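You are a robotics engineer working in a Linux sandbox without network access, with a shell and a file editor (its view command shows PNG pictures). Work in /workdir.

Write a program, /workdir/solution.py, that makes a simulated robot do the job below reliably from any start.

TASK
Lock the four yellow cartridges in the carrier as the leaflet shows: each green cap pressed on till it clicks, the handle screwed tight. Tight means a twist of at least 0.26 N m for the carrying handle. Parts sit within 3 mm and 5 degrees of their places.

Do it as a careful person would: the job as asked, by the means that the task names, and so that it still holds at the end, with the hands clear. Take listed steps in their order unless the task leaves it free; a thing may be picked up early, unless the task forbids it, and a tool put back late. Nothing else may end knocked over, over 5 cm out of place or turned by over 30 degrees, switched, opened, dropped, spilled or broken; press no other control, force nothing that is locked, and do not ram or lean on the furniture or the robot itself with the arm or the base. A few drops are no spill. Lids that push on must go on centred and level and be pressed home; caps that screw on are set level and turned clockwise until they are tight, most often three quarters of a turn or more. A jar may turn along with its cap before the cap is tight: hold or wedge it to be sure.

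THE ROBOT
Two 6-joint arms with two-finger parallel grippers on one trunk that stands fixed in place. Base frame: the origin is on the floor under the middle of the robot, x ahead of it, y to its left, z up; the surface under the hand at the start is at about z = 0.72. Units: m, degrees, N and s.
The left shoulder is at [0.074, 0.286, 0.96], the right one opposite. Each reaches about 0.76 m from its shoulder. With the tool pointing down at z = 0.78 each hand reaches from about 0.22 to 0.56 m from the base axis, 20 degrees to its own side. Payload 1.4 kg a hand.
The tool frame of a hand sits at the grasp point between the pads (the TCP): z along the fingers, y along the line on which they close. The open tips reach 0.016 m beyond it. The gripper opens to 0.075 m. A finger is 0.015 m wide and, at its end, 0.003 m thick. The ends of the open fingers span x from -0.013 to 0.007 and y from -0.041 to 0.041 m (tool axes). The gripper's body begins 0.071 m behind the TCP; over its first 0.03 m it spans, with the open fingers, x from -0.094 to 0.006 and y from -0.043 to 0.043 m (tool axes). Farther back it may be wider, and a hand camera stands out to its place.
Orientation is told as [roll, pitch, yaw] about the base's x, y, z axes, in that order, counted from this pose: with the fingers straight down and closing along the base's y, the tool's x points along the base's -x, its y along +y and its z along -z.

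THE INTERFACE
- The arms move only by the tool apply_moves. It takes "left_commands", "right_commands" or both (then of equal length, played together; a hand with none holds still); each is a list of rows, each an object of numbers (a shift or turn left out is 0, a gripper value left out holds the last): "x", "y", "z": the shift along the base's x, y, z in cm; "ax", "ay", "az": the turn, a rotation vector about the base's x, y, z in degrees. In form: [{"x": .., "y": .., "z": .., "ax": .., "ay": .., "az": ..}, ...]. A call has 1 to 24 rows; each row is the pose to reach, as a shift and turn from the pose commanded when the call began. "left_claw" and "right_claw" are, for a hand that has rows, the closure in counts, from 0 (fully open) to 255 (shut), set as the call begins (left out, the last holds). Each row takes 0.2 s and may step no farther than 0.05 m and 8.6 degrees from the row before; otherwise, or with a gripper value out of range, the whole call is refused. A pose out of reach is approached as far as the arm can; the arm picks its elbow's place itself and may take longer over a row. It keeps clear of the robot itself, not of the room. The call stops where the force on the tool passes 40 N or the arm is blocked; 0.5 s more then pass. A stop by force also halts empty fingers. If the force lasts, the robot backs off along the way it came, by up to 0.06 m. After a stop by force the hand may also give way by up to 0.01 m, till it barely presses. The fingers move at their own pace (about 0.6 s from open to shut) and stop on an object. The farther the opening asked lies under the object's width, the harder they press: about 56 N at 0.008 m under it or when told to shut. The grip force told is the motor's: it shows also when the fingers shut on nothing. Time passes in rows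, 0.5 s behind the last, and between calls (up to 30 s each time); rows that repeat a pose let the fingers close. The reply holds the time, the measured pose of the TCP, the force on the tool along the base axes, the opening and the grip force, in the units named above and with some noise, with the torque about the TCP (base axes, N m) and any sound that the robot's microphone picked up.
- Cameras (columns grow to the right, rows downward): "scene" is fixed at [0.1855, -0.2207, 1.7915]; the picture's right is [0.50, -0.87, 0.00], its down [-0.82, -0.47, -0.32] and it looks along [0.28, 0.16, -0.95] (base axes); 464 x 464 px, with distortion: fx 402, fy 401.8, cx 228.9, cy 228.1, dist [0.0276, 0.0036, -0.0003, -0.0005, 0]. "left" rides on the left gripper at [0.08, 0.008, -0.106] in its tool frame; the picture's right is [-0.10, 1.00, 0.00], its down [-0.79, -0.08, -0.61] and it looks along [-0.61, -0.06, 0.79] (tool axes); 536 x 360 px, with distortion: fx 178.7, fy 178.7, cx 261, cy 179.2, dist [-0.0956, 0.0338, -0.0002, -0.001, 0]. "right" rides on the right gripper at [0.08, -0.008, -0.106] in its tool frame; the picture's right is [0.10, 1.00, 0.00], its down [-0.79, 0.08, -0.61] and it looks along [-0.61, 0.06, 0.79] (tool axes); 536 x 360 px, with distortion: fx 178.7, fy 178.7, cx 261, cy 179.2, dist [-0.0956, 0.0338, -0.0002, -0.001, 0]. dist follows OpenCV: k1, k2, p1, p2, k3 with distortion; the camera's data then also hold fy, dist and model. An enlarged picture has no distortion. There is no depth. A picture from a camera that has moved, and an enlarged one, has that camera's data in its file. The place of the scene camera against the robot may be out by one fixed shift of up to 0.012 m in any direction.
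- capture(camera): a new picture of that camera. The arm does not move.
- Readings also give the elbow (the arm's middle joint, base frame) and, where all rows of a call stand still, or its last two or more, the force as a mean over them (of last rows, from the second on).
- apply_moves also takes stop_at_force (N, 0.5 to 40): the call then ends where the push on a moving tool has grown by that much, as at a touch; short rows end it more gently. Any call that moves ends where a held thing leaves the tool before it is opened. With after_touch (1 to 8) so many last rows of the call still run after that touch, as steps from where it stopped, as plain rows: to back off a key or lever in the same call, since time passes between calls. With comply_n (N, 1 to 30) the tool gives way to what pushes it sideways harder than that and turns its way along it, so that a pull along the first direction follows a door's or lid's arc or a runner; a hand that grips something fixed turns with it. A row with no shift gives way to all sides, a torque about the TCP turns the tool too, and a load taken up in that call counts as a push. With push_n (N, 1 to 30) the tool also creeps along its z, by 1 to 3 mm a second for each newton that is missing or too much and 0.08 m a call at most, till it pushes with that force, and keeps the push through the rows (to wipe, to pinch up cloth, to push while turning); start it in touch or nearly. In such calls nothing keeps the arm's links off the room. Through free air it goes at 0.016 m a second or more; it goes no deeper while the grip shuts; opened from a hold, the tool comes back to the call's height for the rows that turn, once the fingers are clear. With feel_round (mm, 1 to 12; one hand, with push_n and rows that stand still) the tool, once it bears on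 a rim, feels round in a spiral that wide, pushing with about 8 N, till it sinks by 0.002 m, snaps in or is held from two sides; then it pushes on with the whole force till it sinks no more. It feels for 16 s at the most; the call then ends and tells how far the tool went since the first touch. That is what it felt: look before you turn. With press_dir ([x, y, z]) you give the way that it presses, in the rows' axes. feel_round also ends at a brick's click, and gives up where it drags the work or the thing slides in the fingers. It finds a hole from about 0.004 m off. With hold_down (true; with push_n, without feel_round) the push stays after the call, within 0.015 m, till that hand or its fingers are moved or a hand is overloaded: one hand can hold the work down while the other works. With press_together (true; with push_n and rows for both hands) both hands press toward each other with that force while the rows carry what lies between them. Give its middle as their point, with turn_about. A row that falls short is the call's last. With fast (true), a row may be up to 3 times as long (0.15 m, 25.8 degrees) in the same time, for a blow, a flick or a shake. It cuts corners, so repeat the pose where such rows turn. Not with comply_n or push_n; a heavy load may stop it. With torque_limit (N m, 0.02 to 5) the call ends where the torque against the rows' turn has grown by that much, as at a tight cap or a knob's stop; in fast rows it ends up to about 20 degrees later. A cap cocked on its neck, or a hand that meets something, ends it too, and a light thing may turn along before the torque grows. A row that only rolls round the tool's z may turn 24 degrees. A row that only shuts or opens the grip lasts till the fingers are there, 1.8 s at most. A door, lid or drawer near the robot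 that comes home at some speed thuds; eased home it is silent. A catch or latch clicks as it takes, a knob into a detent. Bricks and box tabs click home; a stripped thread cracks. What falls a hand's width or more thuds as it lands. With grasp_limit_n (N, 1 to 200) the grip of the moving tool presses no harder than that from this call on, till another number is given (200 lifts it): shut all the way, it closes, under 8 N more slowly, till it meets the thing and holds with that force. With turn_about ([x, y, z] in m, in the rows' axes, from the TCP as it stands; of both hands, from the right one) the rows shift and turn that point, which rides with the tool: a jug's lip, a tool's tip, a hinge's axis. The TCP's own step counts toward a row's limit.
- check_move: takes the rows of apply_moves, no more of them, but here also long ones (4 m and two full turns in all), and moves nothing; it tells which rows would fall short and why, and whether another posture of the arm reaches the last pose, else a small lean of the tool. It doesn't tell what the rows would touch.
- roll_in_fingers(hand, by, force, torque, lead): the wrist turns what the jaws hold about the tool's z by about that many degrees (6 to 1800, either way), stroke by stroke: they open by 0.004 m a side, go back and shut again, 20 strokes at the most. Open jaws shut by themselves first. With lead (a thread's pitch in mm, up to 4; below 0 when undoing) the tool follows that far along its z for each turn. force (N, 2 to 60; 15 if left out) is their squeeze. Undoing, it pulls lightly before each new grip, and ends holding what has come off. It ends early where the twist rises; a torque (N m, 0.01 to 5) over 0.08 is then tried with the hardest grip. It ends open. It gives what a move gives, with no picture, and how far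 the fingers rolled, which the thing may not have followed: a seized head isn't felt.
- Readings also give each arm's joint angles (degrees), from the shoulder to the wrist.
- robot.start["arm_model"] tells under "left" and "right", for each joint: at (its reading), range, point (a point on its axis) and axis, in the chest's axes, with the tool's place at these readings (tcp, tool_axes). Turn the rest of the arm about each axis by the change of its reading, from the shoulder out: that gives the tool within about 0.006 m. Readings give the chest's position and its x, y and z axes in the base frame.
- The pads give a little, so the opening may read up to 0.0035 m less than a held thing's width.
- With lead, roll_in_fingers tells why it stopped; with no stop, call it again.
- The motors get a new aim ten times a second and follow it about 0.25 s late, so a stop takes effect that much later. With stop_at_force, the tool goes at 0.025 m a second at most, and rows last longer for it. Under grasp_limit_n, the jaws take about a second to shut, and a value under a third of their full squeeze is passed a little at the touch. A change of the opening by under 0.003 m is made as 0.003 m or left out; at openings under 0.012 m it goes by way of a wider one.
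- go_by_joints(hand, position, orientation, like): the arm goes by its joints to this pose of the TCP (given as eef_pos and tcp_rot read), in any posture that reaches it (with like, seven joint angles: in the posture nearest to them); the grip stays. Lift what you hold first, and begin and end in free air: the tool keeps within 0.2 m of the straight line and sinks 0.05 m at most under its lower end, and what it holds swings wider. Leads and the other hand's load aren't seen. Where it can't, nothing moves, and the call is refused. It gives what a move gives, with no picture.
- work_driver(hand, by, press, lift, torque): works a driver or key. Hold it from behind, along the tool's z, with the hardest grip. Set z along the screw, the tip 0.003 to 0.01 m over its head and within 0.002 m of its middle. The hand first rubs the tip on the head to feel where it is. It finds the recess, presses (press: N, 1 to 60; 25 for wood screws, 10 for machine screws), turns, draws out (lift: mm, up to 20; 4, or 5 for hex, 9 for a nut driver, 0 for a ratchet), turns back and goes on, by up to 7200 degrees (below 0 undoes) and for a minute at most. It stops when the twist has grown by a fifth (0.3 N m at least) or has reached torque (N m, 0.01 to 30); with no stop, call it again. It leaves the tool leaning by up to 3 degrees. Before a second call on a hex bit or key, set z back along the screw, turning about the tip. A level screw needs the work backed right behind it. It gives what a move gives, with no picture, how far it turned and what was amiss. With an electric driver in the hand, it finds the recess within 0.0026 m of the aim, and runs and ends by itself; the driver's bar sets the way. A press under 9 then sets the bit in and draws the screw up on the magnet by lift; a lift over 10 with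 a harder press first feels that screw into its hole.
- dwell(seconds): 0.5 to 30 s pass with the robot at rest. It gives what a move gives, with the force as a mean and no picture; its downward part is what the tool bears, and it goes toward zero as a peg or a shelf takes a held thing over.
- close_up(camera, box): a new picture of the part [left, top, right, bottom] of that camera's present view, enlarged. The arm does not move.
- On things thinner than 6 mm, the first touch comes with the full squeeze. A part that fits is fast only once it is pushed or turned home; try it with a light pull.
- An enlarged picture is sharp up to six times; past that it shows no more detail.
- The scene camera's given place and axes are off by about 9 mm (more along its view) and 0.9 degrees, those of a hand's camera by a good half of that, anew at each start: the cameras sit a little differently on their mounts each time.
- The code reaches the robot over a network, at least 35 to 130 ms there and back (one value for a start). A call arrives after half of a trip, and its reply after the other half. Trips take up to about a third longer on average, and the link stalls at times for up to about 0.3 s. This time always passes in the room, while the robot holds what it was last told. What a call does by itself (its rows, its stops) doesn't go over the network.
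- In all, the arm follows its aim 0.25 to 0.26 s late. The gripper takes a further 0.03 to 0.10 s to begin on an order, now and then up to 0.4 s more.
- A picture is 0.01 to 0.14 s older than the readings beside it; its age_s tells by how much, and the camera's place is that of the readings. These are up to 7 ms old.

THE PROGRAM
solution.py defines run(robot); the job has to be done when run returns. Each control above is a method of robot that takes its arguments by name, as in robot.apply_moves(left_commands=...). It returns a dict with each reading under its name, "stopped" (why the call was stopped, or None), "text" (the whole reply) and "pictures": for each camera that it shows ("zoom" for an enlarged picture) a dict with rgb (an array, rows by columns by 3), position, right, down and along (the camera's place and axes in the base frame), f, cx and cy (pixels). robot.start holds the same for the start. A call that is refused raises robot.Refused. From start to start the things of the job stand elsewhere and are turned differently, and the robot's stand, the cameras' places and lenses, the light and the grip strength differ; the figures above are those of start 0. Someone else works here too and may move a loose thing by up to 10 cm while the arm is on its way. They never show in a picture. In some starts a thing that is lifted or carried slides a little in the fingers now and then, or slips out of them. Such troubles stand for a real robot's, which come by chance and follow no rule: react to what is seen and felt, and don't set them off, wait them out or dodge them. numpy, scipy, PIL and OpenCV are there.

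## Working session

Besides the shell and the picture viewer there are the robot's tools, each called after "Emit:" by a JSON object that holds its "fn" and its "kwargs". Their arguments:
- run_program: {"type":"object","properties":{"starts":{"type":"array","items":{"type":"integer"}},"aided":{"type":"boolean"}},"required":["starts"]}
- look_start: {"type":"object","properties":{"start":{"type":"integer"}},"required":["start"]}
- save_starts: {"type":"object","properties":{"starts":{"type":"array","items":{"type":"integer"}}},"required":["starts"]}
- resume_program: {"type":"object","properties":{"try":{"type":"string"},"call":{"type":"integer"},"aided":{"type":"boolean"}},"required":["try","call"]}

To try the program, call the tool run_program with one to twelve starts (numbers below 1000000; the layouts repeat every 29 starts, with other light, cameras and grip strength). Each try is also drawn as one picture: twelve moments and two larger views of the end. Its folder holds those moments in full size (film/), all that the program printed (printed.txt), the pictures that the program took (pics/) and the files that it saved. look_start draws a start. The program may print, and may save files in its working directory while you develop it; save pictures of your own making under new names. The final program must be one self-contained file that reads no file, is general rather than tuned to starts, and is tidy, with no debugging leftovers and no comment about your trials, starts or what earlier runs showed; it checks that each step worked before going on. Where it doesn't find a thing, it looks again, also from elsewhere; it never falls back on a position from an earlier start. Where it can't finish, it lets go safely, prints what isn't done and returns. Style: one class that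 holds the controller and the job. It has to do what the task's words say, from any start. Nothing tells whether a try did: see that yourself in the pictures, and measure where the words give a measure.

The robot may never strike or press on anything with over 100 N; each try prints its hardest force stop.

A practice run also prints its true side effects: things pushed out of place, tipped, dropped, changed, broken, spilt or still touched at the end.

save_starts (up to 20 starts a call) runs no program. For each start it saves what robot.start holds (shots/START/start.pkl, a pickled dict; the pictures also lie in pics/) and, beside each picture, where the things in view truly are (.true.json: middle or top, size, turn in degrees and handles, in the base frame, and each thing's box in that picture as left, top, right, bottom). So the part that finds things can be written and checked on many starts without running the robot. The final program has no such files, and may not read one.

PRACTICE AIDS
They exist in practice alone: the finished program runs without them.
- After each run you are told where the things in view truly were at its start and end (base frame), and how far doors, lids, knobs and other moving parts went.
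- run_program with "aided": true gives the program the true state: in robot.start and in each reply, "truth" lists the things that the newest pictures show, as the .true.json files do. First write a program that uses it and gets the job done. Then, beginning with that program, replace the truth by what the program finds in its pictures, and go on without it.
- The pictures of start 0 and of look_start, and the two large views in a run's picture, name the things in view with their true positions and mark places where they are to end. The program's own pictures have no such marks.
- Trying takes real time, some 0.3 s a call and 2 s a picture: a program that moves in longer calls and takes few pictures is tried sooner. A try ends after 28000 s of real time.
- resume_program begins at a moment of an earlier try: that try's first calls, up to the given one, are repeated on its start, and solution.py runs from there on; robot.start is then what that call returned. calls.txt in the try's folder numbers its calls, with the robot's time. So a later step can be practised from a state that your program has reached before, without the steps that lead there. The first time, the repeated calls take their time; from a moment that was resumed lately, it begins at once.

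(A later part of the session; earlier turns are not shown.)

```bash
cd /workdir/my; sed -n 125,159p src/20_parts.py; cat src/40_core.py src/50_find.py
```

```text
      + [(23, 3, tilt, 12, 3) for tilt in np.arange(-142.5, -129, 1.5)])
holds(HANDLE, 60, 18, [(width, height, tilt, slide, (tilt / 90) ** 2 + slide / 10)
                       for width, height, slide in ((58, 40.5, 7), (58, 40.5, 12), (58, 40.5, 14), (32, 7, 10))
                       for tilt in range(-170, 171, 10)])



def seats(kind, places, height, hover, entry, entered, play, pecks, rounds, cant=0):
    """Give a part its seats on the carrier, and the heights over them: to hover, of first touch and once it is in.

    It goes in within some play, and is tried in rounds of pecks, with a look between them. With a cant it is put in
    leaning outward, so that its rim finds the hole.
    """
    kind.seats = [shift(*place, height * MM) for place in places]
    kind.hover, kind.entry, kind.entered, kind.play = np.array([hover, entry, entered, play]) * MM
    kind.pecks, kind.rounds, kind.cant = pecks, rounds, cant * DEG


seats(CARTRIDGE, POCKETS, 7.4, 40, 26, 18.5, 1.2, 1, 5, cant=5)
seats(YOKE, [(0, 0)], 180, 48, 37, 28, 0.8, 12, 5)
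seats(CAP, POCKETS, 189, 24, 11, 6, 0.8, 2, 6)
seats(HANDLE, [(0, 0)], 211, 17, 5, 2.5, 0.8, 10, 6)
SPOTS = np.array(list(product(np.linspace(-6, 6, 49), repeat=2))) * MM
NUDGES = np.array([[-1.5, 0], [2, 0], [-4, 0], [0, 2.5], [0, -2.5]]) * MM  # outward and sideways
LIFT = shift(z=0.03)
SURROUNDINGS = [block(1000, 1000, -100, -15), block(*BOARD_HALF / MM, -15, 0),  # table and board
                block(8, 87, 0, 12, at=shift(-0.019, -0.335)), block(8, 87, 0, 12, at=shift(0.119, -0.335)),  # rails
                block(600, 50, 0, 2000, at=shift(y=-0.545)),  # wall
                block(100, 270, -20, 290, at=shift(0.185, -0.22) @ turn(Y, 20 * DEG) @ shift(0.1))]  # leaflet, amply
PLATFORM = np.zeros((0, 3)), np.array([[1, 0, 0, -0.165], [0, 0, 1, -0.86], [0, 0, -1, 0.83]])  # as a hull
LEAFLET = (CARTRIDGE, YOKE, CAP, HANDLE)
SMALL = (CAP, HANDLE)  # their outlines tell little unless they are seen from close by
MOST_SETBACKS = 14
THREAD_PITCH, THREAD_LENGTH = 1.25 * MM, 5 * MM
SNUG_TORQUE, TIGHT_TORQUE = 0.35, 0.6  # N m; well over the 0.26 asked for, as the joints' friction blurs them

# ---------------------------------------------------------------- the job

class CarrierJob:
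    """The controller of both arms and the job that it does."""

    def __init__(self, robot):
        self.robot, self.random = robot, np.random.default_rng(0)
        self.arms = []
        for i, (name, side) in enumerate(SIDES.items()):
            shoulder = shift(*robot.start["chest position"]) @ shift(0.06, 0.3 * side)
            self.arms.append(Record(name=name, side=side, slots=slice(30 * i, 30 * i + 30), shoulder=shoulder,
                                    errors=ERROR_MEAN.copy(), load=(6, UP, 0), aim=None, lag=0, held=None,
                                    width=0, origin=None, white=np.ones(3), view=None))
        self.covariance = np.diag(np.tile(ERROR_SPREAD, 2) ** 2)
        self.things, self.lost, self.failed = [], [], []
        for kind in [CARRIER] + [CARTRIDGE] * 4 + [YOKE] + [CAP] * 4 + [HANDLE]:
            count = len(self.covariance)
            self.covariance = np.pad(self.covariance, (0, 6))
            self.lost.append(Record(slots=slice(count, count + 6), kind=kind, pose=EYE, on=None,
                                    seat=None, match=None, shown=0, told=False, votes=0, zone=[]))
        self.carrier, self.board, self.daring = self.lost[0], None, 0
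        self.clicked, self.screwed, self.tight = False, 0, False
        self.body = [block(300, 440, 805, 860, at=shift(-0.135)), block(300, 440, 0, 805, at=shift(-0.17)),
                     drum(50, 860, 1800, shift(-0.1)), *(drum(50, -100, 20, arm.shoulder) for arm in self.arms)]
        self.furniture = [block(400, 700, 0, 950, at=shift(0.6))]
        self.read(robot.start)
        for arm in self.arms:
            arm.aim = arm.reading

    # ------------------------------------------------------------ where arms and things truly are

    def read(self, reply):
        """Take the readings of a reply."""
        self.reply = reply
        self.clicked |= any(sound in (reply.get("heard") or "") for sound in ("snap", "click"))
        for arm in self.arms:
            axes = Rotation.from_euler("xyz", reply[arm.name + "_tcp_rot"], degrees=True).as_matrix()
            arm.reading = frame(reply[arm.name + "_eef_pos"], axes) @ pointing(0, 0)
            joints = joints_for(inv(arm.shoulder) @ arm.reading)
            if arm.aim is not None:
                self.fade_wander(arm, np.abs(joints - arm.joints) @ JOINT_LEVERS)
            arm.joints, arm.opening = joints, reply[arm.name + "_width"]

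    def fade_wander(self, arm, travel):
        kept, slots = np.exp(-travel / 0.2), np.arange(arm.slots.start, arm.slots.stop)[WANDER]
        arm.errors[WANDER] *= kept
        self.covariance[slots] *= kept
        self.covariance[:, slots] *= kept
        self.covariance[slots, slots] += (1 - kept ** 2) * ERROR_SPREAD[WANDER] ** 2

    def true_joints(self, arm):
        sag = arm.errors[SOFTNESS] * weight_torques(arm.joints, LINK_MASSES + [arm.load])
        return arm.joints + arm.errors[OFFSETS] + sag

    def true_links(self, arm, joints):
        links = arm.shoulder @ twist(arm.errors[SHOULDER]) @ link_poses(joints)
        links[..., 6, :, :] = links[..., 6, :, :] @ twist(arm.errors[WANDER])
        return links

    def tool(self, arm):
        return self.true_links(arm, self.true_joints(arm))[6]

    def solve(self, arm, tool):
        """True joint angles for true poses of the tool."""
        return joints_for(inv(arm.shoulder @ twist(arm.errors[SHOULDER])) @ tool @ inv(twist(arm.errors[WANDER])))

    def tool_with_slopes(self, arm, joints, load, mount=None):
        """True pose of the tool, or of the camera on its mount, and how it changes with the unknowns."""
        errors = arm.errors + np.vstack([np.zeros(30), 1e-6 * np.eye(30)])
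        joints = joints + errors[:, OFFSETS] + errors[:, SOFTNESS] * weight_torques(joints, LINK_MASSES + [load])
        poses = arm.shoulder @ twist(errors[:, SHOULDER]) @ link_poses(joints)[:, 6] @ twist(errors[:, WANDER])
        if mount is not None:
            poses = poses @ mount @ twist(errors[:, MOUNT])
        slopes = np.zeros((6, len(self.covariance)))
        slopes[:, arm.slots] = untwist(inv(poses[0]) @ poses[1:]).T / 1e-6
        return poses[0], slopes

    def pose_with_slopes(self, thing):
        """True pose of a thing, which may ride on an arm or on the carrier, and its slopes."""
        if thing.on is None:
            under, slopes = EYE, np.zeros((6, len(self.covariance)))
        elif thing.on in self.arms:
            under, slopes = self.tool_with_slopes(thing.on, thing.on.joints, thing.on.load)
        else:
            under, slopes = self.pose_with_slopes(thing.on)
        slopes = adjoint(inv(thing.pose)) @ slopes
        slopes[:, thing.slots] += np.eye(6)
        return under @ thing.pose, slopes

    def pose(self, thing):
        if thing.on in self.arms:
            return self.tool(thing.on) @ thing.pose
        return thing.pose if thing.on is None else self.pose(thing.on) @ thing.pose

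    def middle(self, thing):
        return apply(self.pose(thing), thing.kind.middle)[0]

    def believe(self, thing, on, pose, turns, shifts, pivot=None):
        """Start afresh with a thing's pose on its support, with spreads (degrees, mm) along the support's axes."""
        thing.on, thing.pose = on, pose
        self.covariance[thing.slots] = self.covariance[:, thing.slots] = 0
        self.doubt(thing, turns, shifts, pivot)

    def doubt(self, thing, turns, shifts, pivot=None):
        pivot = apply(thing.pose, thing.kind.middle)[0] if pivot is None else pivot
        spread = adjoint(inv(thing.pose) @ frame(pivot)) * np.r_[np.multiply(turns, DEG), np.multiply(shifts, MM)]
        self.covariance[thing.slots, thing.slots] += spread @ spread.T

    def correct(self, step):
        for arm in self.arms:
            arm.errors = arm.errors + step[arm.slots]
        for thing in self.things:
            thing.pose = thing.pose @ twist(step[thing.slots])

    # ------------------------------------------------------------ looking

    def balls(self, arm, joints=None, opening=None):
        """Middles and radii of the balls that cover an arm."""
        links = self.true_links(arm, self.true_joints(arm) if joints is None else joints)
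        lumps = arm_lumps(arm.side, arm.opening if opening is None else opening)
        middles = np.concatenate([apply(links[..., link, :, :], balls[:, :3]) for link, balls in lumps], -2)
        return middles, np.concatenate([balls[:, 3] for _, balls in lumps])

    def other(self, arm):
        return self.arms[arm is self.arms[0]]

    def camera(self, view):
        return self.tool_with_slopes(view.arm, view.joints, view.load, view.mount)

    def picture(self, arm, box=None):
        """A new view of a hand camera, whole or enlarged."""
        if box is None:
            shot = self.robot.capture(camera=arm.name)["pictures"][arm.name]
        else:
            shot = self.robot.close_up(camera=arm.name, box=[int(edge) for edge in box])["pictures"]["zoom"]
        axes = Rotation.from_matrix(np.c_[shot["right"], shot["down"], shot["along"]]).as_matrix()
        image = cv2.GaussianBlur(np.asarray(shot["rgb"] / arm.white, np.float32), (0, 0), 0.8)
        other = self.other(arm)
        links = self.true_links(other, self.true_joints(other))
        view = Record(arm=arm, joints=arm.joints, load=arm.load, image=image, like=likeness(image),
                      mount=inv(arm.reading) @ frame(shot["position"], axes),
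                      focal=np.array([shot["f"], shot.get("fy") or shot["f"]]),
                      centre=np.array([shot["cx"], shot["cy"]]),
                      distortion=np.zeros(5) if shot.get("dist") is None else shot["dist"],
                      hand=[wrap(balls) for _, balls in arm_lumps(arm.side, arm.opening)[-4:]],
                      beside=[wrap(balls, links[link]) for link, balls in arm_lumps(other.side, other.opening)]
                      + [PLATFORM])
        arm.view = view if box is None else arm.view
        return view

    def balance_white(self, view):
        """Take the camera's colour cast from the grey fingers."""
        mask = np.zeros(view.image.shape[:2], np.uint8)
        for corners, _ in self.robot_in(view, EYE)[2:4]:
            cv2.fillConvexPoly(mask, cv2.convexHull(project(view, corners).astype(np.int32)), 1)
        grey = view.image[cv2.erode(mask, np.ones((25, 25))) > 0] + 0.1
        view.arm.white = view.arm.white * np.median(grey / grey.mean(1, keepdims=True), 0)

    def robot_in(self, view, camera):
        """The hulls of the robot that may hide things in a view, in the camera's frame."""
        mount = view.mount @ twist(view.arm.errors[MOUNT])
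        return [(apply(inv(eye), corners), planes @ eye)
                for eye, hulls in ((mount, view.hand), (camera, view.beside)) for corners, planes in hulls]

    def sightings(self, view, things):
        """For each of the things in a view: its pose seen from the camera, the slopes of that, its edges."""
        camera, camera_slopes = self.camera(view)
        scene = [(inv(camera) @ self.pose(thing), thing.kind) for thing in self.things]
        hulls, found = self.robot_in(view, camera), []
        for thing in things:
            pose, slopes = self.pose_with_slopes(thing)
            pose = inv(camera) @ pose
            edges = visible_edges(view, pose, thing.kind, scene, hulls)
            if len(edges.points) >= 8:
                found.append(Record(thing=thing, pose=pose, edges=edges, edge_slopes=edge_slopes(view, pose, edges),
                                    slopes=slopes - adjoint(inv(pose)) @ camera_slopes))
        return found

    def measure(self, view, sighting, stage):
        """Seek the edges of a sighting, from stage to stage in a narrower band."""
        edges, outward = sighting.edges, sighting.edge_slopes[:, :6] @ sighting.slopes
        spread = np.sqrt(((outward @ self.covariance) * outward).sum(1).mean())
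        sighting.finest = 2.5 + 0.6 * MM * np.median(norm(sighting.edge_slopes[:, 3:6], axis=1))
        sighting.reach = max(sighting.finest, min(3 * spread + 1, 45) * 0.55 ** stage)
        if stage == 0 and sighting.reach > 8:
            sighting.offsets = edges.normals @ slide_edges(view, edges, sighting.thing.kind.colour, sighting.reach)
            sighting.strength = np.full(len(edges.points), 0.5)
        else:
            sighting.offsets, sighting.strength = seek_edges(view, edges, sighting.reach)
        sighting.misses = sighting.offsets

    def absorb(self, view, things):
        """Iterated Kalman update from a view. Leaves in each thing the share of its outline that matched."""
        count = len(self.covariance)
        moved, last = np.zeros(count), False
        for thing in things:
            thing.match = None
        for stage in range(9):
            sightings = self.sightings(view, things)
            for seen in sightings:
                self.measure(view, seen, stage)
                if last:
                    hits = (seen.strength > 0.25) & (np.abs(seen.offsets) < 0.55 * seen.finest)
                    outer = ~seen.edges.inner * np.where(seen.edges.paint == STEEL, 0.3, 1)
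                    seen.thing.match = hits @ outer / outer.sum() if outer.sum() > 6 else None
                    seen.thing.shown = outer.sum()
            if last:
                sightings = [seen for seen in sightings if (seen.thing.match or 0) > 0.45]
            for softness in (1, 0.6, 0.45):
                information, pull = np.zeros((count, count)), np.zeros(count)
                for seen in sightings:
                    weights = seen.strength / (1 + (seen.misses / (softness * seen.reach)) ** 2) ** 2
                    weights = weights * np.where(seen.edges.paint == STEEL, 0.3, 1) * (3 / seen.reach) ** 2
                    square, line = edge_information(seen.pose, seen.edge_slopes, seen.offsets, weights)
                    information += seen.slopes.T @ square @ seen.slopes
                    pull += seen.slopes.T @ line
                gain = np.linalg.solve(np.eye(count) + self.covariance @ information, self.covariance)
                step = gain @ (pull + information @ moved) - moved
                for seen in sightings:
                    seen.misses = seen.offsets - seen.edge_slopes[:, :6] @ seen.slopes @ step
            self.correct(step)
            moved += step
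            if last:
                break
            last = stage == 7 or all(seen.reach <= seen.finest for seen in sightings)
        self.covariance = (gain + gain.T) / 2

    # ------------------------------------------------------------ finding things

    def inside_board(self, places):
        """How far places (x, y) lie within the rim of the board."""
        if self.board is None:
            return np.ones(np.shape(places)[:-1])
        return (BOARD_HALF - np.abs((places - self.board[:2, 3]) @ self.board[:2, :2])).min(-1)

    def floor(self, places):
        return np.where(self.inside_board(places) > 0, BOARD_TOP, TABLE_TOP)

    def uncovered(self, view, things):
        """Mask of the pixels in which neither the robot nor one of these things shows."""
        camera = self.camera(view)[0]
        mask = np.ones(view.image.shape[:2], np.uint8)
        shapes = [corners for corners, _ in self.robot_in(view, camera)]
        shapes += [apply(inv(camera) @ self.pose(thing), block_skin(box)) for thing in things for box in thing.kind.blocks]
        for corners in shapes:
            corners = corners[corners[:, 2] > 0.25 * norm(corners, axis=1)]
            if len(corners) > 2:
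                cv2.fillConvexPoly(mask, cv2.convexHull(project(view, corners).astype(np.int32)), 0)
        return cv2.erode(mask, np.ones((3, 3))).astype(np.float32)

    def overhead(self, views, masks, colour, height):
        """Map of the table: how well the views agree on a colour at a height over it."""
        points = np.dstack([TABLE_CELLS, self.floor(TABLE_CELLS) + height])
        total, weight = 0, 0.4
        for view, mask in zip(views, masks):
            camera = self.camera(view)[0]
            pixels = project(view, apply(inv(camera), points))
            seen = sample(mask, pixels, cv2.BORDER_CONSTANT) * ramp(norm(points - camera[:3, 3], axis=2), 0.95, 0.55)
            total, weight = total + seen * sample(np.ascontiguousarray(view.like[..., colour]), pixels), weight + seen
        return (total / weight).astype(np.float32)

    def guesses(self, kind, rest, views):
        """Places where a part may rest in this way, likeliest first: each a score and the poses that fit there."""
        masks = [self.uncovered(view, self.things) for view in views]
        if kind is CARTRIDGE:  # its steel top may hide all of its yellow
            masks = [mask * (1 - 0.8 * view.like[..., STEEL]) for mask, view in zip(masks, views)]
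        height = apply(rest, kind.middle)[0, 2]
        levels = {0: 1} if height < 0.06 else {-0.13: -0.3, -0.07: 0.4, 0: 0.4, 0.06: 0.4, 0.13: -0.3}
        evidence = sum(weight * self.overhead(views, masks, kind.colour, height + h) for h, weight in levels.items())
        angles, filters = zip(*footprints(kind, rest))
        scores = np.array([cv2.filter2D(evidence, -1, kernel, borderType=cv2.BORDER_CONSTANT) for kernel in filters])
        if self.board is not None:  # neither beyond the table nor in the leaflet's pictures
            x, y = np.moveaxis((TABLE_CELLS - self.board[:2, 3]) @ self.board[:2, :2], -1, 0)
            scores *= (np.abs(y) < 0.52) & (x > -0.25) & (x < np.where(y > 0.01, 0.35, 0.21))
        poses = turn(Z, np.array(angles)) @ rest
        for _ in range(6):
            best = np.unravel_index(scores.argmax(), scores.shape)
            if scores[best] < 0.2:
                break
            near = norm(TABLE_CELLS - TABLE_CELLS[best[1:]], axis=2) < np.ptp(kind.skin, axis=0).min() / 2 + 0.01
            places, rivals, chosen = TABLE_CELLS[near], scores[:, near], []
            for i in np.argsort(-rivals.max(1)):
                if rivals[i].max() > 0.8 * scores[best] and all(pose[:3, 2] @ poses[i][:3, 2] < 0.5 for pose in chosen):
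                    place = places[rivals[i].argmax()]
                    chosen.append(shift(*place, self.floor(place)) @ poses[i])
            yield scores[best], chosen[:3]
            scores[:, near] = 0

    def rest(self, thing, pose, spread):
        """Believe that a thing rests at about this pose. At the board's rim its height and tilt are open."""
        at_rim = abs(self.inside_board(apply(pose, thing.kind.middle)[0, :2])) < 0.025
        tilt = 0.15 if lean(pose) % np.pi < DEG else 15 if at_rim else 2 if thing.kind in SMALL else 0.5
        height = 10 if at_rim or thing.kind is YOKE else 0.4
        self.believe(thing, None, pose, (tilt, tilt, 6), (spread, spread, height))

    def snapshot(self):
        return (self.covariance.copy(), [arm.errors.copy() for arm in self.arms],
                [(thing, thing.on, thing.pose, thing.match) for thing in self.things])

    def restore(self, snapshot):
        self.covariance = snapshot[0].copy()
        for arm, errors in zip(self.arms, snapshot[1]):
            arm.errors = errors.copy()
        for thing, *state in snapshot[2]:
            thing.on, thing.pose, thing.match = state

    def by_showing(self, thing, views):
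        """The views that show a thing, those that show most of it first."""
        shown = [sum(len(seen.edges.points) for seen in self.sightings(view, [thing])) for view in views]
        return [views[i] for i in np.argsort(shown)[::-1] if shown[i]]

    def painted(self, thing, view):
        """The share of a thing's patch in a view that has its paints, and the area of that patch in pixels."""
        camera = self.camera(view)[0]
        pose = inv(camera) @ self.pose(thing)
        skin = apply(pose, thing.kind.skin)
        skin = skin[:, :2] / np.maximum(skin[:, 2:], 0.03)
        low, high = skin.min(0) - 0.01, skin.max(0) + 0.01
        rays = np.c_[np.array(list(product(*np.linspace(low, high, 70).T))), np.ones(4900)]
        depth, paint = cast([(pose, thing.kind)], rays)
        others = [(inv(camera) @ self.pose(other), other.kind) for other in self.things if other is not thing]
        pixels = project(view, rays)[None]
        like = np.choose(paint, [sample(np.ascontiguousarray(view.like[..., i]), pixels)[0] for i in range(6)])
        like = np.maximum(like, 0.5 * (paint == STEEL))  # steel may mirror any colour
        seen = sample(self.uncovered(view, []), pixels, cv2.BORDER_CONSTANT)[0] * (depth < cast(others, rays)[0])
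        return (like @ seen + 0.5) / (seen.sum() + 1), seen.sum() * np.prod((high - low) * view.focal) / 4900

    def choose_pose(self, thing, poses, views, spread):
        """Fit a resting thing from each of some rival poses and keep the best fit; its mean match."""
        before, trials = self.snapshot(), []
        for pose in poses:
            self.rest(thing, pose, spread)
            matches = []
            for view in self.by_showing(thing, views)[:4]:
                self.absorb(view, [thing])
                matches += [thing.match] if thing.match is not None else []
            patches = [self.painted(thing, view) for view in views if len(poses) > 1]
            fill = sum((share - 0.4) * area for share, area in patches)
            trials.append(Record(match=sum(matches) / (len(matches) + (0.4 if thing.kind in SMALL else 0.1)), fill=fill, after=self.snapshot()))
            self.restore(before)
        self.note("rivals", thing, poses, trials)
        least = max(0.45, 0.75 * max(trial.match for trial in trials))
        best = max(trials, key=lambda trial: (trial.match > least, trial.fill))
        if best.match > least:
            self.restore(best.after)
        return best.match > least

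    def find(self, thing, views, spread=8):
        """Search the views for a lost thing, among what isn't one of the known things."""
        for rest in thing.kind.rests:
            guesses = list(self.guesses(thing.kind, rest, views))
            self.things.append(thing)
            if any(self.choose_pose(thing, poses, views, spread) for _, poses in guesses):
                self.lost.remove(thing)
                return True
            self.things.remove(thing)
        return False

    def find_all(self, views):
        failed = set()
        for thing in list(self.lost):
            if thing.kind.name not in failed and not self.find(thing, views):
                failed.add(thing.kind.name)

    def find_carrier(self, views):
        """Find the carrier in the single view that shows it best, as the arms are not yet known well."""
        best = [max([score for score, _ in self.guesses(CARRIER, EYE, [view])], default=0) for view in views]
        for i in np.argsort(best)[::-1]:
            if self.find(self.carrier, [views[i]], 25):
                for view in self.by_showing(self.carrier, views[:i] + views[i + 1:]):
                    self.absorb(view, [self.carrier])
                return True
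        return False

    def lose(self, thing):
        """Give up a thing's pose, and keep clear of where it may be now."""
        if thing in self.lost:
            return
        height = np.ptp(thing.kind.skin[:, 2]) / MM
        thing.zone = [drum(100 + np.abs(thing.kind.skin[:, :2]).max() / MM, 0, height,
                           shift(*self.middle(thing)[:2], BOARD_TOP))]
        thing.on = thing.seat = thing.match = None
        thing.told, thing.votes = False, 0
        self.things.remove(thing)
        self.lost.append(thing)

    def refit(self, views):
        """Go through the views once more with all known things, giving less weight to the first fits."""
        self.covariance[:60, :60] += np.diag(np.tile(0.2 * ERROR_SPREAD, 2) ** 2)
        for thing in self.things:
            self.doubt(thing, (0, 0, 1), (3, 3, 0))
        for view in views:
            self.fade_wander(view.arm, 1)
            self.absorb(view, self.things)

    def note(self, *what):
        pass
```

```bash
cd /workdir/my; cat src/60_move.py
```

```text
    # ------------------------------------------------------------ keeping clear

    def obstacles(self, skip=()):
        blocks = self.body + self.furniture + [box for thing in self.lost for box in thing.zone]
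        for thing in self.things:
            if thing not in skip and thing.on not in self.arms:
                pose = self.pose(thing)
                blocks += [Record(half=box.half, corner=box.corner, at=pose @ box.at) for box in thing.kind.blocks]
        return blocks

    def clearance(self, arm, joints, blocks, opening=None, laden=False, other=None):
        """Least gap to the blocks, the other arm and the arm itself for each row of joint angles."""
        points, radii = self.balls(arm, joints, opening)
        beside, beside_radii = self.balls(self.other(arm), other)
        own = np.full(len(joints), np.inf)
        if laden and arm.held:
            skin = apply(self.true_links(arm, joints)[:, 6] @ arm.held.pose, arm.held.kind.skin)
            points, radii = np.concatenate([points, skin], 1), np.r_[radii, np.zeros(skin.shape[1])]
        few = np.flatnonzero((radii > 0.02) | (np.arange(len(radii)) % 4 == 0))
        gaps = cdist(points[:, few].reshape(-1, 3), beside[::2]) - beside_radii[::2]
        own = np.minimum(own, (gaps.min(1).reshape(len(joints), -1) - radii[few]).min(1) - 0.03)
        hand = few[few >= 12]
        gaps = norm(points[:, hand, None] - points[:, None, :4], axis=3).min(2) - radii[hand] - radii[0]
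        least = np.minimum(np.minimum(own, gaps.min(1)), 0.06)
        x, y, z = (np.ascontiguousarray(points[..., i]) for i in range(3))
        for box in blocks:
            low, high = (box.at[:3, 3] + way * (np.abs(box.at[:3, :3]) @ box.half + 0.09) for way in (-1, 1))
            row, ball = np.nonzero((z < high[2]) & (x > low[0]) & (x < high[0]) & (y > low[1]) & (y < high[1]))
            if len(row):
                np.minimum.at(least, row, block_distance(box, apply(inv(box.at), points[row, ball])) - radii[ball])
        return least

    def trunk_gap(self, arm, joints, opening):
        """How much nearer to its trunk the robot would let a hand come; it goes by its own readings."""
        balls = np.vstack([balls for _, balls in arm_lumps(arm.side, opening)[3:]])
        points = apply(self.commands(arm, joints), balls[:, :3])
        return (block_distance(self.body[0], apply(inv(self.body[0].at), points)) - balls[:, 3]).min(-1) - 5 * MM

    def room(self, arm, joints):
        return joint_room(joints - arm.errors[OFFSETS])

    def route(self, arm, goal, margin):
        """Corners in joint space of a way to the goal that keeps a margin, except near its ends. None if none is found.

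        Two random trees grow from the ends, in turn by shifts of the tool and toward poses between the ends.
        """
        blocks, ends = self.obstacles(), np.array([self.true_joints(arm), goal])
        end_gaps, least_room = self.clearance(arm, ends, blocks, laden=True), min(0, self.room(arm, ends).min())

        def rays(starts, targets, longest=np.inf):
            """How far, as a share, each straight way is free."""
            lengths = norm((targets - starts) * JOINT_LEVERS, axis=1) + 1e-9
            count = int(min(lengths.max(), longest) / 0.014) + 2
            shares = np.minimum(1, longest / lengths)[:, None] * np.arange(count + 1) / count
            joints = (starts[:, None] + shares[:, 1:, None] * (targets - starts)[:, None]).reshape(-1, 6)
            away = norm((joints[:, None] - ends) * JOINT_LEVERS, axis=2)
            wanted = np.minimum((end_gaps - 2 * MM + 3 * margin * away).min(1), margin)
            fine = (self.clearance(arm, joints, blocks, laden=True) > wanted) & (self.room(arm, joints) > least_room - DEG)
            return shares[np.arange(len(starts)), fine.reshape(len(starts), -1).cumprod(1).sum(1)]

        def shortened(way):
            corners = [0]
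            while corners[-1] < len(way) - 1:
                here = corners[-1]
                later = np.arange(len(way) - 1, here, -1)
                corners.append(later[((rays(way[[here] * len(later)], way[later]) == 1) | (later == here + 1)).argmax()])
            return way[corners]

        nodes, parents, trees, tried = ends, [None, None], np.array([0, 1]), set()
        for _ in range(25):
            ours, theirs = np.flatnonzero(trees == 0), np.flatnonzero(trees == 1)
            spans = cdist(nodes[ours] * JOINT_LEVERS, nodes[theirs] * JOINT_LEVERS)
            spans[[i in tried for i in ours]] += 0.3
            spans[:, [j in tried for j in theirs]] += 0.3
            pairs = np.unravel_index(np.argsort(spans, None)[:40:10], spans.shape)
            pairs = np.c_[ours[pairs[0]], theirs[pairs[1]]]
            tried.update(pairs.ravel())
            for way in pairs[rays(*nodes[pairs.T]) == 1].tolist():
                while parents[way[0]] is not None:
                    way.insert(0, parents[way[0]])
                while parents[way[-1]] is not None:
                    way.append(parents[way[-1]])
                return shortened(nodes[way])
            for tree, members in enumerate((ours, theirs)):
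                stops = between(*self.true_links(arm, ends)[:, 6], self.random.uniform(0, 1, 12))
                stops = turn(Z, self.random.normal(0, 0.4, 12)) @ twist(self.random.normal(0, 0.15, (12, 6))) @ stops
                stops[:, :3, 3] = self.random.uniform([0.2, -0.35, 0.85], [0.6, 0.35, 1.25], (12, 3))
                targets = self.solve(arm, stops)
                starts = members[cdist(targets * JOINT_LEVERS, nodes[members] * JOINT_LEVERS).argmin(1)]
                movers = np.r_[starts, starts[:4]]
                shifts = frame(self.random.normal([0, 0, 0.05], 0.05, (len(movers), 3)))
                targets = np.vstack([targets, self.solve(arm, shifts @ self.true_links(arm, nodes[movers])[:, 6])])
                starts = np.r_[starts, movers]
                steps = rays(nodes[starts], targets, 0.12)[:, None] * (targets - nodes[starts])
                grown = norm(steps * JOINT_LEVERS, axis=1) > 0.02
                nodes = np.vstack([nodes, (nodes[starts] + steps)[grown]])
                parents += list(starts[grown])
                trees = np.r_[trees, np.full(grown.sum(), tree)]
        return None

    # ------------------------------------------------------------ moving

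    def loaded(self, arm, joints):
        """Joint angles to command so that the soft joints, under their load, come to these readings."""
        return joints - weight_torques(joints, [arm.load]) / JOINT_STIFFNESS

    def command(self, arm, joints):
        return arm.shoulder @ link_poses(self.loaded(arm, joints) + arm.lag)[..., 6, :, :]

    def bear(self, arm, force, place=None):
        """From the next move on, carry a weight at a place in the tool frame; below zero, press down there."""
        arm.load = (6, arm.load[1] if place is None else place, force / 9.81)

    def commands(self, arm, joints):
        """Poses to command for true joint angles."""
        sag = arm.errors[SOFTNESS] * weight_torques(joints, LINK_MASSES + [arm.load])
        return self.command(arm, joints - arm.errors[OFFSETS] - sag)

    def send(self, arm, joints, **options):
        return self.play(arm, self.commands(arm, joints), **options)

    def play(self, arm, commands, touching=False, step=0.048, **options):
        """Move through commanded poses. A hand that touches something may be stopped; gives the reason."""
        poses, before = [], arm.aim
        for pose in commands:
            way = untwist(inv(before) @ pose)
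            parts = int(max(norm(way[:3]) / (8.2 * DEG), norm(way[3:]) / step)) + 1
            poses += list(between(before, pose, np.arange(1, parts + 1) / parts))
            before = pose
        for poses in np.array_split(np.array(poses), (len(poses) + 23) // 24):
            shifts = (poses[:, :3, 3] - arm.aim[:3, 3]) * 100
            turns = untwist(poses @ inv(arm.aim))[:, :3] / DEG
            rows = [dict(zip(("x", "y", "z", "ax", "ay", "az"), row)) for row in np.c_[shifts, turns].tolist()]
            self.read(self.robot.apply_moves(**{arm.name + "_commands": rows}, **options))
            stopped = self.reply["stopped"]
            arm.aim = arm.reading if stopped else poses[-1]
            self.check_hold(arm)
            if stopped and not touching:
                raise RuntimeError(f"the {arm.name} arm was {stopped}")
            if stopped:
                return stopped
        if not touching:
            arm.lag = (joints_for(inv(arm.shoulder) @ arm.aim) - self.loaded(arm, arm.joints)).clip(-MOST_LAG, MOST_LAG)
        return None

    def check_hold(self, arm):
        if arm.held and arm.opening < 0.5 * arm.width:
            thing, arm.held = arm.held, None
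            self.lose(thing)
            self.bear(arm, 0)
            raise RuntimeError(f"the {thing.kind.name} slipped out of the fingers")

    def fingers(self, arm, opening):
        closure = round(255 * (1 - np.clip(opening / FULL_OPENING, 0, 1)))
        self.read(self.robot.apply_moves(**{arm.name + "_commands": [{"x": 0.0}], arm.name + "_claw": closure}))

    def glide(self, arm, goal, step=0.015, **options):
        """Go straight to a true pose of the tool."""
        start = self.tool(arm)
        way = untwist(inv(start) @ goal)
        rows = int(max(norm(way[3:]), 0.25 * norm(way[:3])) / step) + 1
        return self.send(arm, self.solve(arm, between(start, goal, np.arange(1, rows + 1) / rows)), step=1.5 * step, **options)

    def settle(self, arm, goal, way=UP, within=0.7 * MM, tries=4):
        """Work the tool against the joints' friction onto the line through a pose along a way."""
        for _ in range(tries):
            miss = goal[:3, 3] - self.tool(arm)[:3, 3]
            if norm(np.cross(miss, way)) < within and abs(miss @ way) < 3 * within:
                break
            self.glide(arm, between(self.tool(arm), goal, 0.8))

    def travel(self, arm, goal):
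        """Go to true joint angles on a free way, more slowly where it is narrow. False if there is none."""
        for margin in (0.022, 0.016, 0.01):
            corners = self.route(arm, goal, margin)
            if corners is not None:
                break
        else:
            return False
        line = np.vstack([np.linspace(a, b, int(norm((b - a) * JOINT_LEVERS) / 0.008) + 2)[1:]
                          for a, b in zip(corners, corners[1:])])
        line = np.vstack([corners[0], line])
        tools = self.true_links(arm, line)[:, 6]
        steps = untwist(inv(tools[:-1]) @ tools[1:])
        lengths = np.maximum(norm(steps[:, 3:], axis=1), 0.33 * norm(steps[:, :3], axis=1))
        from_end = np.minimum(np.cumsum(lengths), np.cumsum(lengths[::-1])[::-1])
        gaps = self.clearance(arm, line[1:], self.obstacles(), laden=True)
        pace = np.clip(np.minimum(0.008 + 0.8 * gaps, 0.012 + 0.7 * from_end), 0.008, 0.035 if arm.held else 0.045)
        clock = np.r_[0, np.cumsum(lengths / pace)]
        ticks = np.linspace(0, clock[-1], int(clock[-1]) + 2)[1:]
        self.send(arm, np.column_stack([np.interp(ticks, clock, angles) for angles in line.T]))
        self.rebase(arm)
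        return True

    def rebase(self, arm):
        """Reckon further commands from where a free arm has come to rest."""
        arm.lag = 0
        arm.aim = self.command(arm, arm.joints)

    def reach(self, arm, tool):
        return self.room(arm, self.solve(arm, tool)) > -3 * DEG and self.travel(arm, self.solve(arm, tool))

    def park(self, arm):
        return np.abs(arm.joints - PARKED).max() < 4 * DEG or self.travel(arm, self.true_joints(arm) - arm.joints + PARKED)
```

```bash
cd /workdir/my; cat src/70_hands.py
```

```text
    # ------------------------------------------------------------ looking again

    def matched(self, thing):
        """Share of the outlines of a thing and of what rides on it that matched last; NaN if too little showed."""
        shown = [other for other in self.things if thing in (other, other.on) and other.match is not None]
        total = sum(other.shown for other in shown)
        return sum(other.shown * other.match for other in shown) / total if total > 12 else np.nan

    def reconsider(self, thing, views, turns, shifts, pivot=None, aside=(0, 0)):
        """Fit a thing, with what rides on it, under more doubt. The new pose is kept only if it matches much better."""
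        before, match = self.snapshot(), self.matched(thing)
        if match < (0.45 if thing.kind in SMALL else 0.8):
            paint = self.painted(thing, views[0])[0]
            thing.pose = shift(*aside) @ thing.pose
            self.doubt(thing, turns, shifts, pivot)
            for view in views:
                self.absorb(view, [other for other in self.things if thing in (other, other.on)])
            if not self.matched(thing) > max(match + 0.17, 0.55) or self.painted(thing, views[0])[0] < paint - 0.01:
                self.restore(before)
            self.note("reconsider", thing, match)

    def gone(self, thing, view):
        return self.matched(thing) < 0.25 and self.painted(thing, view)[0] < 0.3

    def review(self, view):
        """Learn from a view. What it doesn't show at its place is sought in it anew, first nearby."""
        self.doubt(self.carrier, (0, 0, 0.2), (0.4, 0.4, 0))
        self.absorb(view, self.things)
        large = [thing for thing in self.things if thing.on is None and thing.kind not in SMALL]
        for thing in [thing for thing in large if self.matched(thing) < 0.4]:
            self.reconsider(thing, [view], (0, 0, 8), (15, 15, 0))
            if thing is not self.carrier and self.gone(thing, view):
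                self.note("gone", thing)
                self.lose(thing)
        if self.gone(self.carrier, view):
            start = self.carrier.pose[:2, 3]
            for aside in 0.05 * ASIDES[1:]:
                self.reconsider(self.carrier, [view], (0, 0, 12), (20, 20, 0), aside=start + aside - self.carrier.pose[:2, 3])
        self.find_all([view])

    def enlarge(self, arm, things):
        """Learn from an enlarged view of some things. Gives it in a list, which is empty if they show large already."""
        things = [thing for thing in things if thing in self.things]
        if not things:
            return []
        to_camera = inv(self.tool(arm) @ arm.view.mount @ twist(arm.errors[MOUNT]))
        points = np.vstack([apply(to_camera @ self.pose(thing), thing.kind.skin) for thing in things])
        size = np.array(arm.view.image.shape[1::-1])
        pixels = project(arm.view, points).clip(0, size)
        share = max(*(np.ptp(pixels, axis=0) + 24) / size, 0.275 * MM * arm.view.focal[0] / points[:, 2].mean(), 1 / 6)
        if share > 0.8:
            return []
        corner = np.clip((pixels.min(0) + pixels.max(0) - share * size) / 2, 0, (1 - share) * size)
        view, earlier = self.picture(arm, [*corner, *(corner + share * size)]), [thing.match for thing in self.things]
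        self.absorb(view, self.things)
        for thing, match in zip(self.things, earlier):
            thing.match = match if thing.match is None else thing.match
        return [view]

    def ringed(self, view, pose, clear):
        """How clearly (-1 to 1) a cartridge at this pose before the camera shows the rings round its valve."""
        points, light = apply(pose, VALVE), np.log(view.image.sum(2) + 30)
        pixels, fine = project(view, points)[None], MM * view.focal[0] / norm(points[0])
        detail = np.abs(cv2.GaussianBlur(light, (0, 0), 0.3 * fine) - cv2.GaussianBlur(light, (0, 0), 2.5 * fine))
        seen = sample(clear, pixels, cv2.BORDER_CONSTANT)[0] * (cast([(pose, CARTRIDGE)], points)[0] > 0.99)
        return np.mean(seen * (2 * ramp(sample(detail, pixels)[0], 0.03, 0.1) - 1))

    def hollow(self, view, pose, clear):
        """How clearly (-1 to 1) a cap at this pose before the camera shows a dark mouth within a light rim."""
        pixels = project(view, apply(pose, MOUTH))
        colours = sample(view.image, pixels)
        green, light = likeness(colours)[5:, :, GREEN] > 0.5, np.log(colours[..., 1] + 15)
        seen = green.any(0) * sample(clear, pixels, cv2.BORDER_CONSTANT).min(0)
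        facing = ramp(pose[:3, 2] @ pose[:3, 3] / norm(pose[:3, 3]), 0.2, 0.4)
        return facing * np.mean(seen * (2 * ramp((light[5:] * green).max(0) - light[:5].mean(0), 0.15, 0.4) - 1))

    def weigh_ends(self, thing, view):
        """Vote on which way round a cartridge or a cap is, as their outlines hardly tell."""
        clear = self.uncovered(view, [other for other in self.things if other is not thing])
        clear, to_camera = cv2.erode(clear, np.ones((15, 15))), inv(self.camera(view)[0])
        middle, marked = frame(self.middle(thing)), self.hollow if thing.kind is CAP else self.ringed
        flipped = middle @ turn(Z if lies(thing.pose) else X, np.pi) @ inv(middle) @ thing.pose
        thing.votes += marked(view, to_camera @ thing.pose, clear) - marked(view, to_camera @ flipped, clear)
        self.note("ends", thing, view, thing.votes)
        if thing.votes < 0:
            thing.votes = -thing.votes
            self.rest(thing, flipped, 3)

    def examine(self, thing, views):
        """Judge from close views if a loose thing is still there, and if it rests as it seemed to from afar."""
        self.reconsider(thing, views, (0, 0, 8), (12, 12, 0))
        if self.gone(thing, views[0]):
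            self.lose(thing)
            return
        if thing.kind is CAP and self.matched(thing) < 0.7:
            place, before = self.middle(thing)[:2], thing.pose
            poses = shift(*place, self.floor(place)) @ np.array([*CAP.rests[:2], *YAWS[:18:3] @ CAP.rests[2]])
            self.choose_pose(thing, [before, *poses], views, 4)
            thing.votes *= before[:3, 2] @ thing.pose[:3, 2] > 0.7
        if thing.kind is CAP or thing.kind is CARTRIDGE and lies(thing.pose):
            self.weigh_ends(thing, views[-1])

    def look(self, arm, *things):
        """Look with a hand camera, and once more enlarged at the given things."""
        view = self.picture(arm)
        self.review(view)
        views = [view] + self.enlarge(arm, things)
        self.note("look", arm, things, views)
        return views

    # ------------------------------------------------------------ choosing grasps

    def effort(self, arm, tools, thing, rise, width):
        """Cost of coming to, rising from and leaving each of these tool poses; infinite where it can't be done."""
        back = thing.kind.approach
        stages = np.stack([tools, rise @ tools, tools @ shift(z=-0.4 * back), tools @ shift(z=-back)], -3)
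        joints = self.solve(arm, stages)
        room = self.room(arm, joints).min(-1)
        cost, near = np.full(room.shape, np.inf), room > -(1 + self.daring) * DEG
        if near.any():
            gaps = self.clearance(arm, joints[near].reshape(-1, 6), self.obstacles([thing]), opening_for(width), other=PARKED)
            gap = (gaps.reshape(-1, 4) - np.array([0, 2, 2, 5]) * MM).min(1)
            gap = np.minimum(gap, self.trunk_gap(arm, joints[near][:, ::2], opening_for(width)).min(1))
            strain = ramp(room[near], 20 * DEG, 0) ** 2 + 0.1 * (joints[near][:, 0, 4:] ** 2).sum(1)
            risk = 2 * ramp(gap, 18 * MM, 0) ** 2 + 24 * ramp(gap, 4 * MM, -6 * MM) + 24 * ramp(room[near], 2 * DEG, -4 * DEG)
            cost[near] = np.where(gap > -(1 + self.daring) * MM, strain + risk, np.inf)
        return cost

    def efforts(self, thing, place):
        """Table over arms, yaws and grasps of what it costs to hold a thing at a place."""
        kind = thing.kind
        tools = place.pose @ YAWS[:, None] @ kind.grasps
        usable = (kind.yaws | (place.period == 1))[:, None] & (tools[..., 2, 2] < 0.2)
        table = np.full((2,) + usable.shape, np.inf)
        for (row, arm), width in product(zip(table, self.arms), set(kind.widths)):
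            some = usable & (kind.widths == width)
            row[some] = self.effort(arm, tools[some], thing, place.rise, width)
        lever = norm((tools[..., :3, 3] - apply(place.pose, kind.middle))[..., :2], axis=-1)
        return table + (kind.mass * lever / 0.01) ** 2

    def resting(self, kind, pose):
        """A place on the board or table. A part may be put there turned by any multiple of the period."""
        return Record(pose=pose, rise=LIFT, period=kind.period, seat=None)

    def canted(self, kind, seat, aside=(0, 0)):
        """Move that leans a part in its seat outward, and shifts it outward and sideways."""
        pose = self.carrier.pose @ shift(*seat[:3, 3]) @ turn(Z, np.arctan2(seat[1, 3], seat[0, 3]))
        return pose @ shift(*aside) @ turn(Y, kind.cant) @ inv(pose)

    def seating(self, kind, seat):
        """A place on the carrier."""
        return Record(pose=self.carrier.pose @ seat, rise=shift(z=kind.hover) @ self.canted(kind, seat),
                      period=kind.period if kind is YOKE else 1, seat=seat)

    def stops(self, thing):
        """Free places on the board where a thing can be put down to be grasped anew."""
        kind = thing.kind
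        blocks = [box for box in self.obstacles([thing]) if box.at[2, 3] + box.half[2] > BOARD_TOP + 5 * MM]
        cells = TABLE_CELLS[::5, ::5]
        points = np.dstack([cells, np.full(cells.shape[:2], BOARD_TOP + 0.02)])
        gaps = np.min([block_distance(box, apply(inv(box.at), points)) for box in blocks], 0).astype(np.float32)
        spots = cells[(self.inside_board(cells) > 0.02) & (cells[..., 0] > 0.25)]
        stretch = np.abs(norm(np.abs(spots) - [0.06, 0.3], axis=1) - 0.36)
        stops, rests, now = [], kind.rests, frame([0, 0, 0], self.pose(thing)[:3, :3])
        if kind is HANDLE and all(abs(lean(now) - lean(rest)) > 10 * DEG for rest in rests):  # propped up; it will settle
            rests = rests + [shift(*-apply(now, kind.middle)[0, :2], -apply(now, kind.skin)[:, 2].min()) @ now]
        for rest in rests:
            level = lean(rest) % np.pi < DEG
            for pose in YAWS[:kind.period if level else None:3] @ rest:
                skin = apply(pose, kind.skin)[:, :2]
                gap = sample(gaps, ((spots[:, None] + skin - cells[0, 0]) / (5 * CELL))[..., ::-1]).min(1)
                inside = self.inside_board(spots[:, None] + 0.6 * skin).min(1)
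                merit = np.minimum(gap, 0.1) + np.minimum(inside, 0.05) - 0.3 * stretch
                merit[np.minimum(gap, inside) < 0.015] = -np.inf
                for side in (1, -1) * (3 if level else 2):
                    best = (merit - (side * spots[:, 1] < 0)).argmax()
                    if merit[best] > -np.inf:
                        stops.append(self.resting(kind, shift(*spots[best], BOARD_TOP) @ pose))
                        merit[norm(spots - spots[best], axis=1) < 0.1] = -np.inf
        return stops

    def plan(self, thing, goals, stops=(), direct=True):
        """The first leg of the cheapest way to bring a thing to one of the goals, perhaps by way of stops."""
        kind, places = thing.kind, [*goals, *stops]
        costs = np.where(kind.yaws[:, None], kind.costs, np.inf)
        tables = np.array([self.efforts(thing, place) for place in places])
        puts = np.array([np.min([np.roll(table, step, 1) for step in range(0, len(YAWS), place.period)], 0)
                         for table, place in zip(tables, places)])
        left = np.r_[np.zeros(len(goals)), np.full(len(stops), np.inf)][:, None, None, None]
        for _ in range(3 if stops else 0):
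            onward = tables[len(goals):] + costs + (puts + left).min(0)
            left[len(goals):] = 3 + onward.min((1, 2, 3), keepdims=True)
        left[:len(goals)] = 0 if direct else np.inf
        takes = self.efforts(thing, self.resting(kind, self.pose(thing))) + costs
        for arm, tool in self.failed:
            unlike = norm((self.pose(thing) @ YAWS[:, None] @ kind.grasps - tool) * [1, 1, 1, 10], axis=(2, 3))
            takes[self.arms.index(arm)] += 1.5 * ramp(unlike, 1.2, 0)
        total = takes + puts + left
        place, arm, yaw, grasp = np.unravel_index(total.argmin(), total.shape)
        return Record(thing=thing, goal=places[place], arm=self.arms[arm], grasp=YAWS[yaw] @ kind.grasps[grasp],
                      width=kind.widths[grasp], cost=total.min())

    # ------------------------------------------------------------ taking and putting

    def sees(self, thing):
        return (thing.match or 0) > 0.45

    def approach(self, arm, thing, grasp, width):
        """Bring the open fingers round a thing, looking at it on the way."""
        kind = thing.kind
        self.park(self.other(arm))
        if abs(arm.opening - opening_for(width)) > 3 * MM:
            self.fingers(arm, opening_for(width))
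        if not self.reach(arm, self.pose(thing) @ grasp @ shift(z=-kind.approach)):
            raise RuntimeError(f"no free way to the {kind.name}")
        planned = apply(self.pose(thing), np.outer([0, 1], kind.middle))
        for back in (0.4 * kind.approach, 0):
            if thing.on is None:
                self.doubt(thing, (0, 0, 2), (3, 3, 0))
            views = self.look(arm, thing)
            if thing.on is None and thing in self.things:
                self.examine(thing, views)
                often = sum(norm(tool[:3, 3] - planned[1]) < 0.08 for _, tool in self.failed) > 2
                if back and not often and not self.sees(thing):
                    self.lose(thing)
            moved = norm(apply(self.pose(thing), np.outer([0, 1], kind.middle)) - planned, axis=1).max()
            if thing in self.lost or moved > 0.012:
                raise RuntimeError(f"the {kind.name} isn't where it was")
            goal = self.pose(thing) @ grasp @ shift(z=-back)
            self.glide(arm, goal, 0.012)
            self.settle(arm, goal, goal[:3, 2], 1.2 * MM)
        self.note("at grasp", arm, thing, goal)
        if norm((self.tool(arm) - goal)[:3, 3]) > 6 * MM:
            self.draw_back(arm, thing, arm.opening)
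            raise RuntimeError(f"the hand doesn't get round the {kind.name}")

    def grip(self, arm, thing, grasp, width):
        """Close the fingers on a thing."""
        self.approach(arm, thing, grasp, width)
        off = untwist(inv(self.tool(arm)) @ self.pose(thing) @ grasp) * [0, 1, 0, 1, 0, 1]
        self.fingers(arm, 0)
        if abs(arm.opening + 1.5 * MM - width) > 4 * MM:
            self.draw_back(arm, thing, opening_for(width))
            self.lose(thing)
            raise RuntimeError(f"the fingers missed the {thing.kind.name}")
        arm.held, arm.width, arm.origin = thing, width, self.resting(thing.kind, self.pose(thing))
        self.believe(thing, arm, twist(off) @ inv(grasp), (0.5, 0.7, 0.5), (0.7, 0.4, 0.7), np.zeros(3))

    def take(self, plan):
        """Grasp a thing and lift it."""
        arm = plan.arm
        self.note("plan", plan)
        self.failed.append((arm, self.pose(plan.thing) @ plan.grasp))  # until the thing is up
        self.grip(arm, plan.thing, plan.grasp, plan.width)
        self.hold_up(arm)
        self.glide(arm, shift(z=0.04) @ self.tool(arm), 0.01)
        self.failed.pop()
        self.inspect(arm)

    def inspect(self, arm):
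        """See how the held thing sits in the fingers. If its outline fits badly, it may have slid."""
        turns, shifts = np.array([0.1, 2, 0.1]), np.array([2, 0.1, 2])
        self.doubt(arm.held, 0.15 * turns, 0.15 * shifts, np.zeros(3))
        views = self.look(arm, arm.held)
        for scale in (1.5, 5, 12):
            self.reconsider(arm.held, views, scale * turns, scale * shifts, np.zeros(3))

    def carry(self, arm, goal):
        """Bring the held thing over a goal; gives the turn about the thing's axis that suits the arm there."""
        thing = arm.held
        turns = turn(Z, np.arange(0, 360, 5 if goal.period == 1 else 10 * goal.period) * DEG)
        costs = self.effort(arm, self.over(arm, goal.pose @ turns), thing, goal.rise, arm.width)
        for i in np.argsort(costs)[:3]:
            if np.isfinite(costs[i]) and self.reach(arm, goal.rise @ self.over(arm, goal.pose @ turns[i])):
                self.inspect(arm)
                return turns[i]
        return None

    def over(self, arm, seat, height=0):
        """Pose of the tool that holds its thing at a height over a seat."""
        return shift(z=height) @ seat @ inv(arm.held.pose)

    def height(self, arm, seat):
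        return (self.pose(arm.held) - seat)[2, 3]

    def lean_on(self, arm, force):
        """From the next move on, set the held thing's weight down and press it down with a force."""
        self.bear(arm, -force, arm.held.pose[:3, 3])

    def hold_up(self, arm):
        self.bear(arm, 9.81 * arm.held.kind.mass, apply(arm.held.pose, arm.held.kind.middle)[0])

    def descend(self, arm, seat, depth=-3 * MM):
        """Lower the held thing to a height over a seat, with a light push where it lags. False if it catches."""
        while (before := self.height(arm, seat)) > depth:
            self.hold_up(arm)
            self.glide(arm, self.over(arm, seat, max(before - 7 * MM, -3 * MM)), 0.003, touching=True)
            self.note("sink", arm, seat)
            if self.height(arm, seat) > max(before - 2 * MM, depth):
                self.lean_on(arm, 2.5)
                self.glide(arm, self.over(arm, seat, self.height(arm, seat)), 0.003, touching=True)
                self.note("sunk", arm, seat)
                if self.height(arm, seat) > max(before - 2.5 * MM, depth):
                    return False
        return True

    def lift_off(self, arm, seat):
        """Lift the held thing clear of a seat. False if it sticks there."""
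        kind = arm.held.kind
        self.hold_up(arm)
        tool = shift(z=kind.hover - self.height(arm, seat)) @ self.tool(arm)
        for more in (0, 12 * MM):
            self.glide(arm, shift(z=more) @ tool, 0.005, touching=True)
            if self.height(arm, seat) > kind.entry + 3 * MM:
                self.rebase(arm)
                break
        return self.height(arm, seat) > kind.entry

    def press(self, arm, seat, force):
        """Press the held thing into a seat for a moment. The force is off again before the robot takes itself for blocked."""
        commands = []
        for share in np.interp(np.arange(1, 18), [0, 7, 10, 17], [0, 1, 1, 0]):
            self.lean_on(arm, share * force)
            commands.append(self.commands(arm, self.solve(arm, self.over(arm, seat))))
        if "blocked" in (self.play(arm, commands, touching=True) or ""):
            self.lean_on(arm, 0.1 * force)  # the robot now aims at the reading of the bent arm, which still presses
            self.rebase(arm)
        self.note("press", arm, seat)

    def confirm(self, arm, seat, count):
        """Make sure that the held thing has found its way in: a cap must click, a cartridge set upright sink on."""
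        if arm.held.kind is CAP:
            self.settle(arm, self.over(arm, seat, MM), tries=7)
            self.note("sunk", arm, seat)
            self.press(arm, seat, min(23 + 3 * count, 36))
            return self.clicked
        if arm.held.kind is CARTRIDGE:
            self.hold_up(arm)
            self.glide(arm, self.over(arm, seat, self.height(arm, seat) - 3 * MM), 0.004, touching=True)
            self.note("sink", arm, seat)
            return self.descend(arm, seat, 17 * MM)
        return True

    def sink(self, arm, seat):
        """Lower the held thing onto a seat again and again, each time where the way in is likeliest, until it is in."""
        kind, too_high, unfelt, drift = arm.held.kind, 0, np.ones(len(SPOTS)), np.zeros(2)
        for count in range(kind.pecks * kind.rounds):
            prior = np.exp(-(SPOTS ** 2).sum(1) / 2 / ((2 + count / 16) * kind.play) ** 2)
            aside, pose = SPOTS[(prior * unfelt).argmax()], self.carrier.pose @ seat
            spot = shift(*aside - drift) @ pose
            spots = [self.canted(kind, seat, nudge) @ spot for nudge in NUDGES] if kind.cant else [spot]
            self.glide(arm, self.over(arm, spots[0], kind.entry + 6 * MM), 0.004)
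            self.settle(arm, self.over(arm, spots[0], kind.entry + 4 * MM))
            if any(self.descend(arm, nudged, kind.entered) for nudged in spots) and self.confirm(arm, spot, count):
                return
            *miss, height = (self.pose(arm.held) - spots[-1])[:3, 3]
            touched = aside - drift + miss
            self.note("peck", aside, touched, height)
            unfelt *= 1 - 0.9 * np.exp(-((SPOTS - touched) ** 2).sum(1) / 2 / kind.play ** 2)
            drift += 0.4 * (miss - drift)
            if not self.lift_off(arm, pose) and self.height(arm, pose) < kind.entered:
                return
            if height > kind.entry + 5 * MM or (count + 1) % kind.pecks == 0:
                self.doubt(self.carrier, (0, 0, 1), (2, 2, 0))
                self.inspect(arm)
                unfelt **= 0.7
                too_high += height > kind.entry + 5 * MM
                if too_high > 2:
                    break
        raise RuntimeError(f"the {kind.name} doesn't go into its seat")

    def draw_back(self, arm, thing, opening):
        tool = self.tool(arm)
        self.fingers(arm, opening)
        self.glide(arm, tool @ shift(z=-thing.kind.approach), 0.012)

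    def let_go(self, arm):
        """Take the load off the hand, open it, draw back and look at the thing."""
        thing, arm.held = arm.held, None
        self.bear(arm, 0)
        self.glide(arm, self.tool(arm), 0.008, touching=True)
        self.draw_back(arm, thing, arm.width + 0.014)
        return self.look(arm, thing)

    def put_down(self, arm, stop):
        """Set the held thing down on the board. False if the arm can't bring it there."""
        thing, spin = arm.held, self.carry(arm, stop)
        if spin is None:
            return False
        self.glide(arm, self.over(arm, stop.pose @ spin, 7 * MM), 0.006)
        self.descend(arm, stop.pose @ spin)
        self.rest(thing, stop.pose @ spin, 3)
        views = self.let_go(arm)
        if thing in self.things:
            self.examine(thing, views)
        if not self.sees(thing):
            self.lose(thing)
        return True
```

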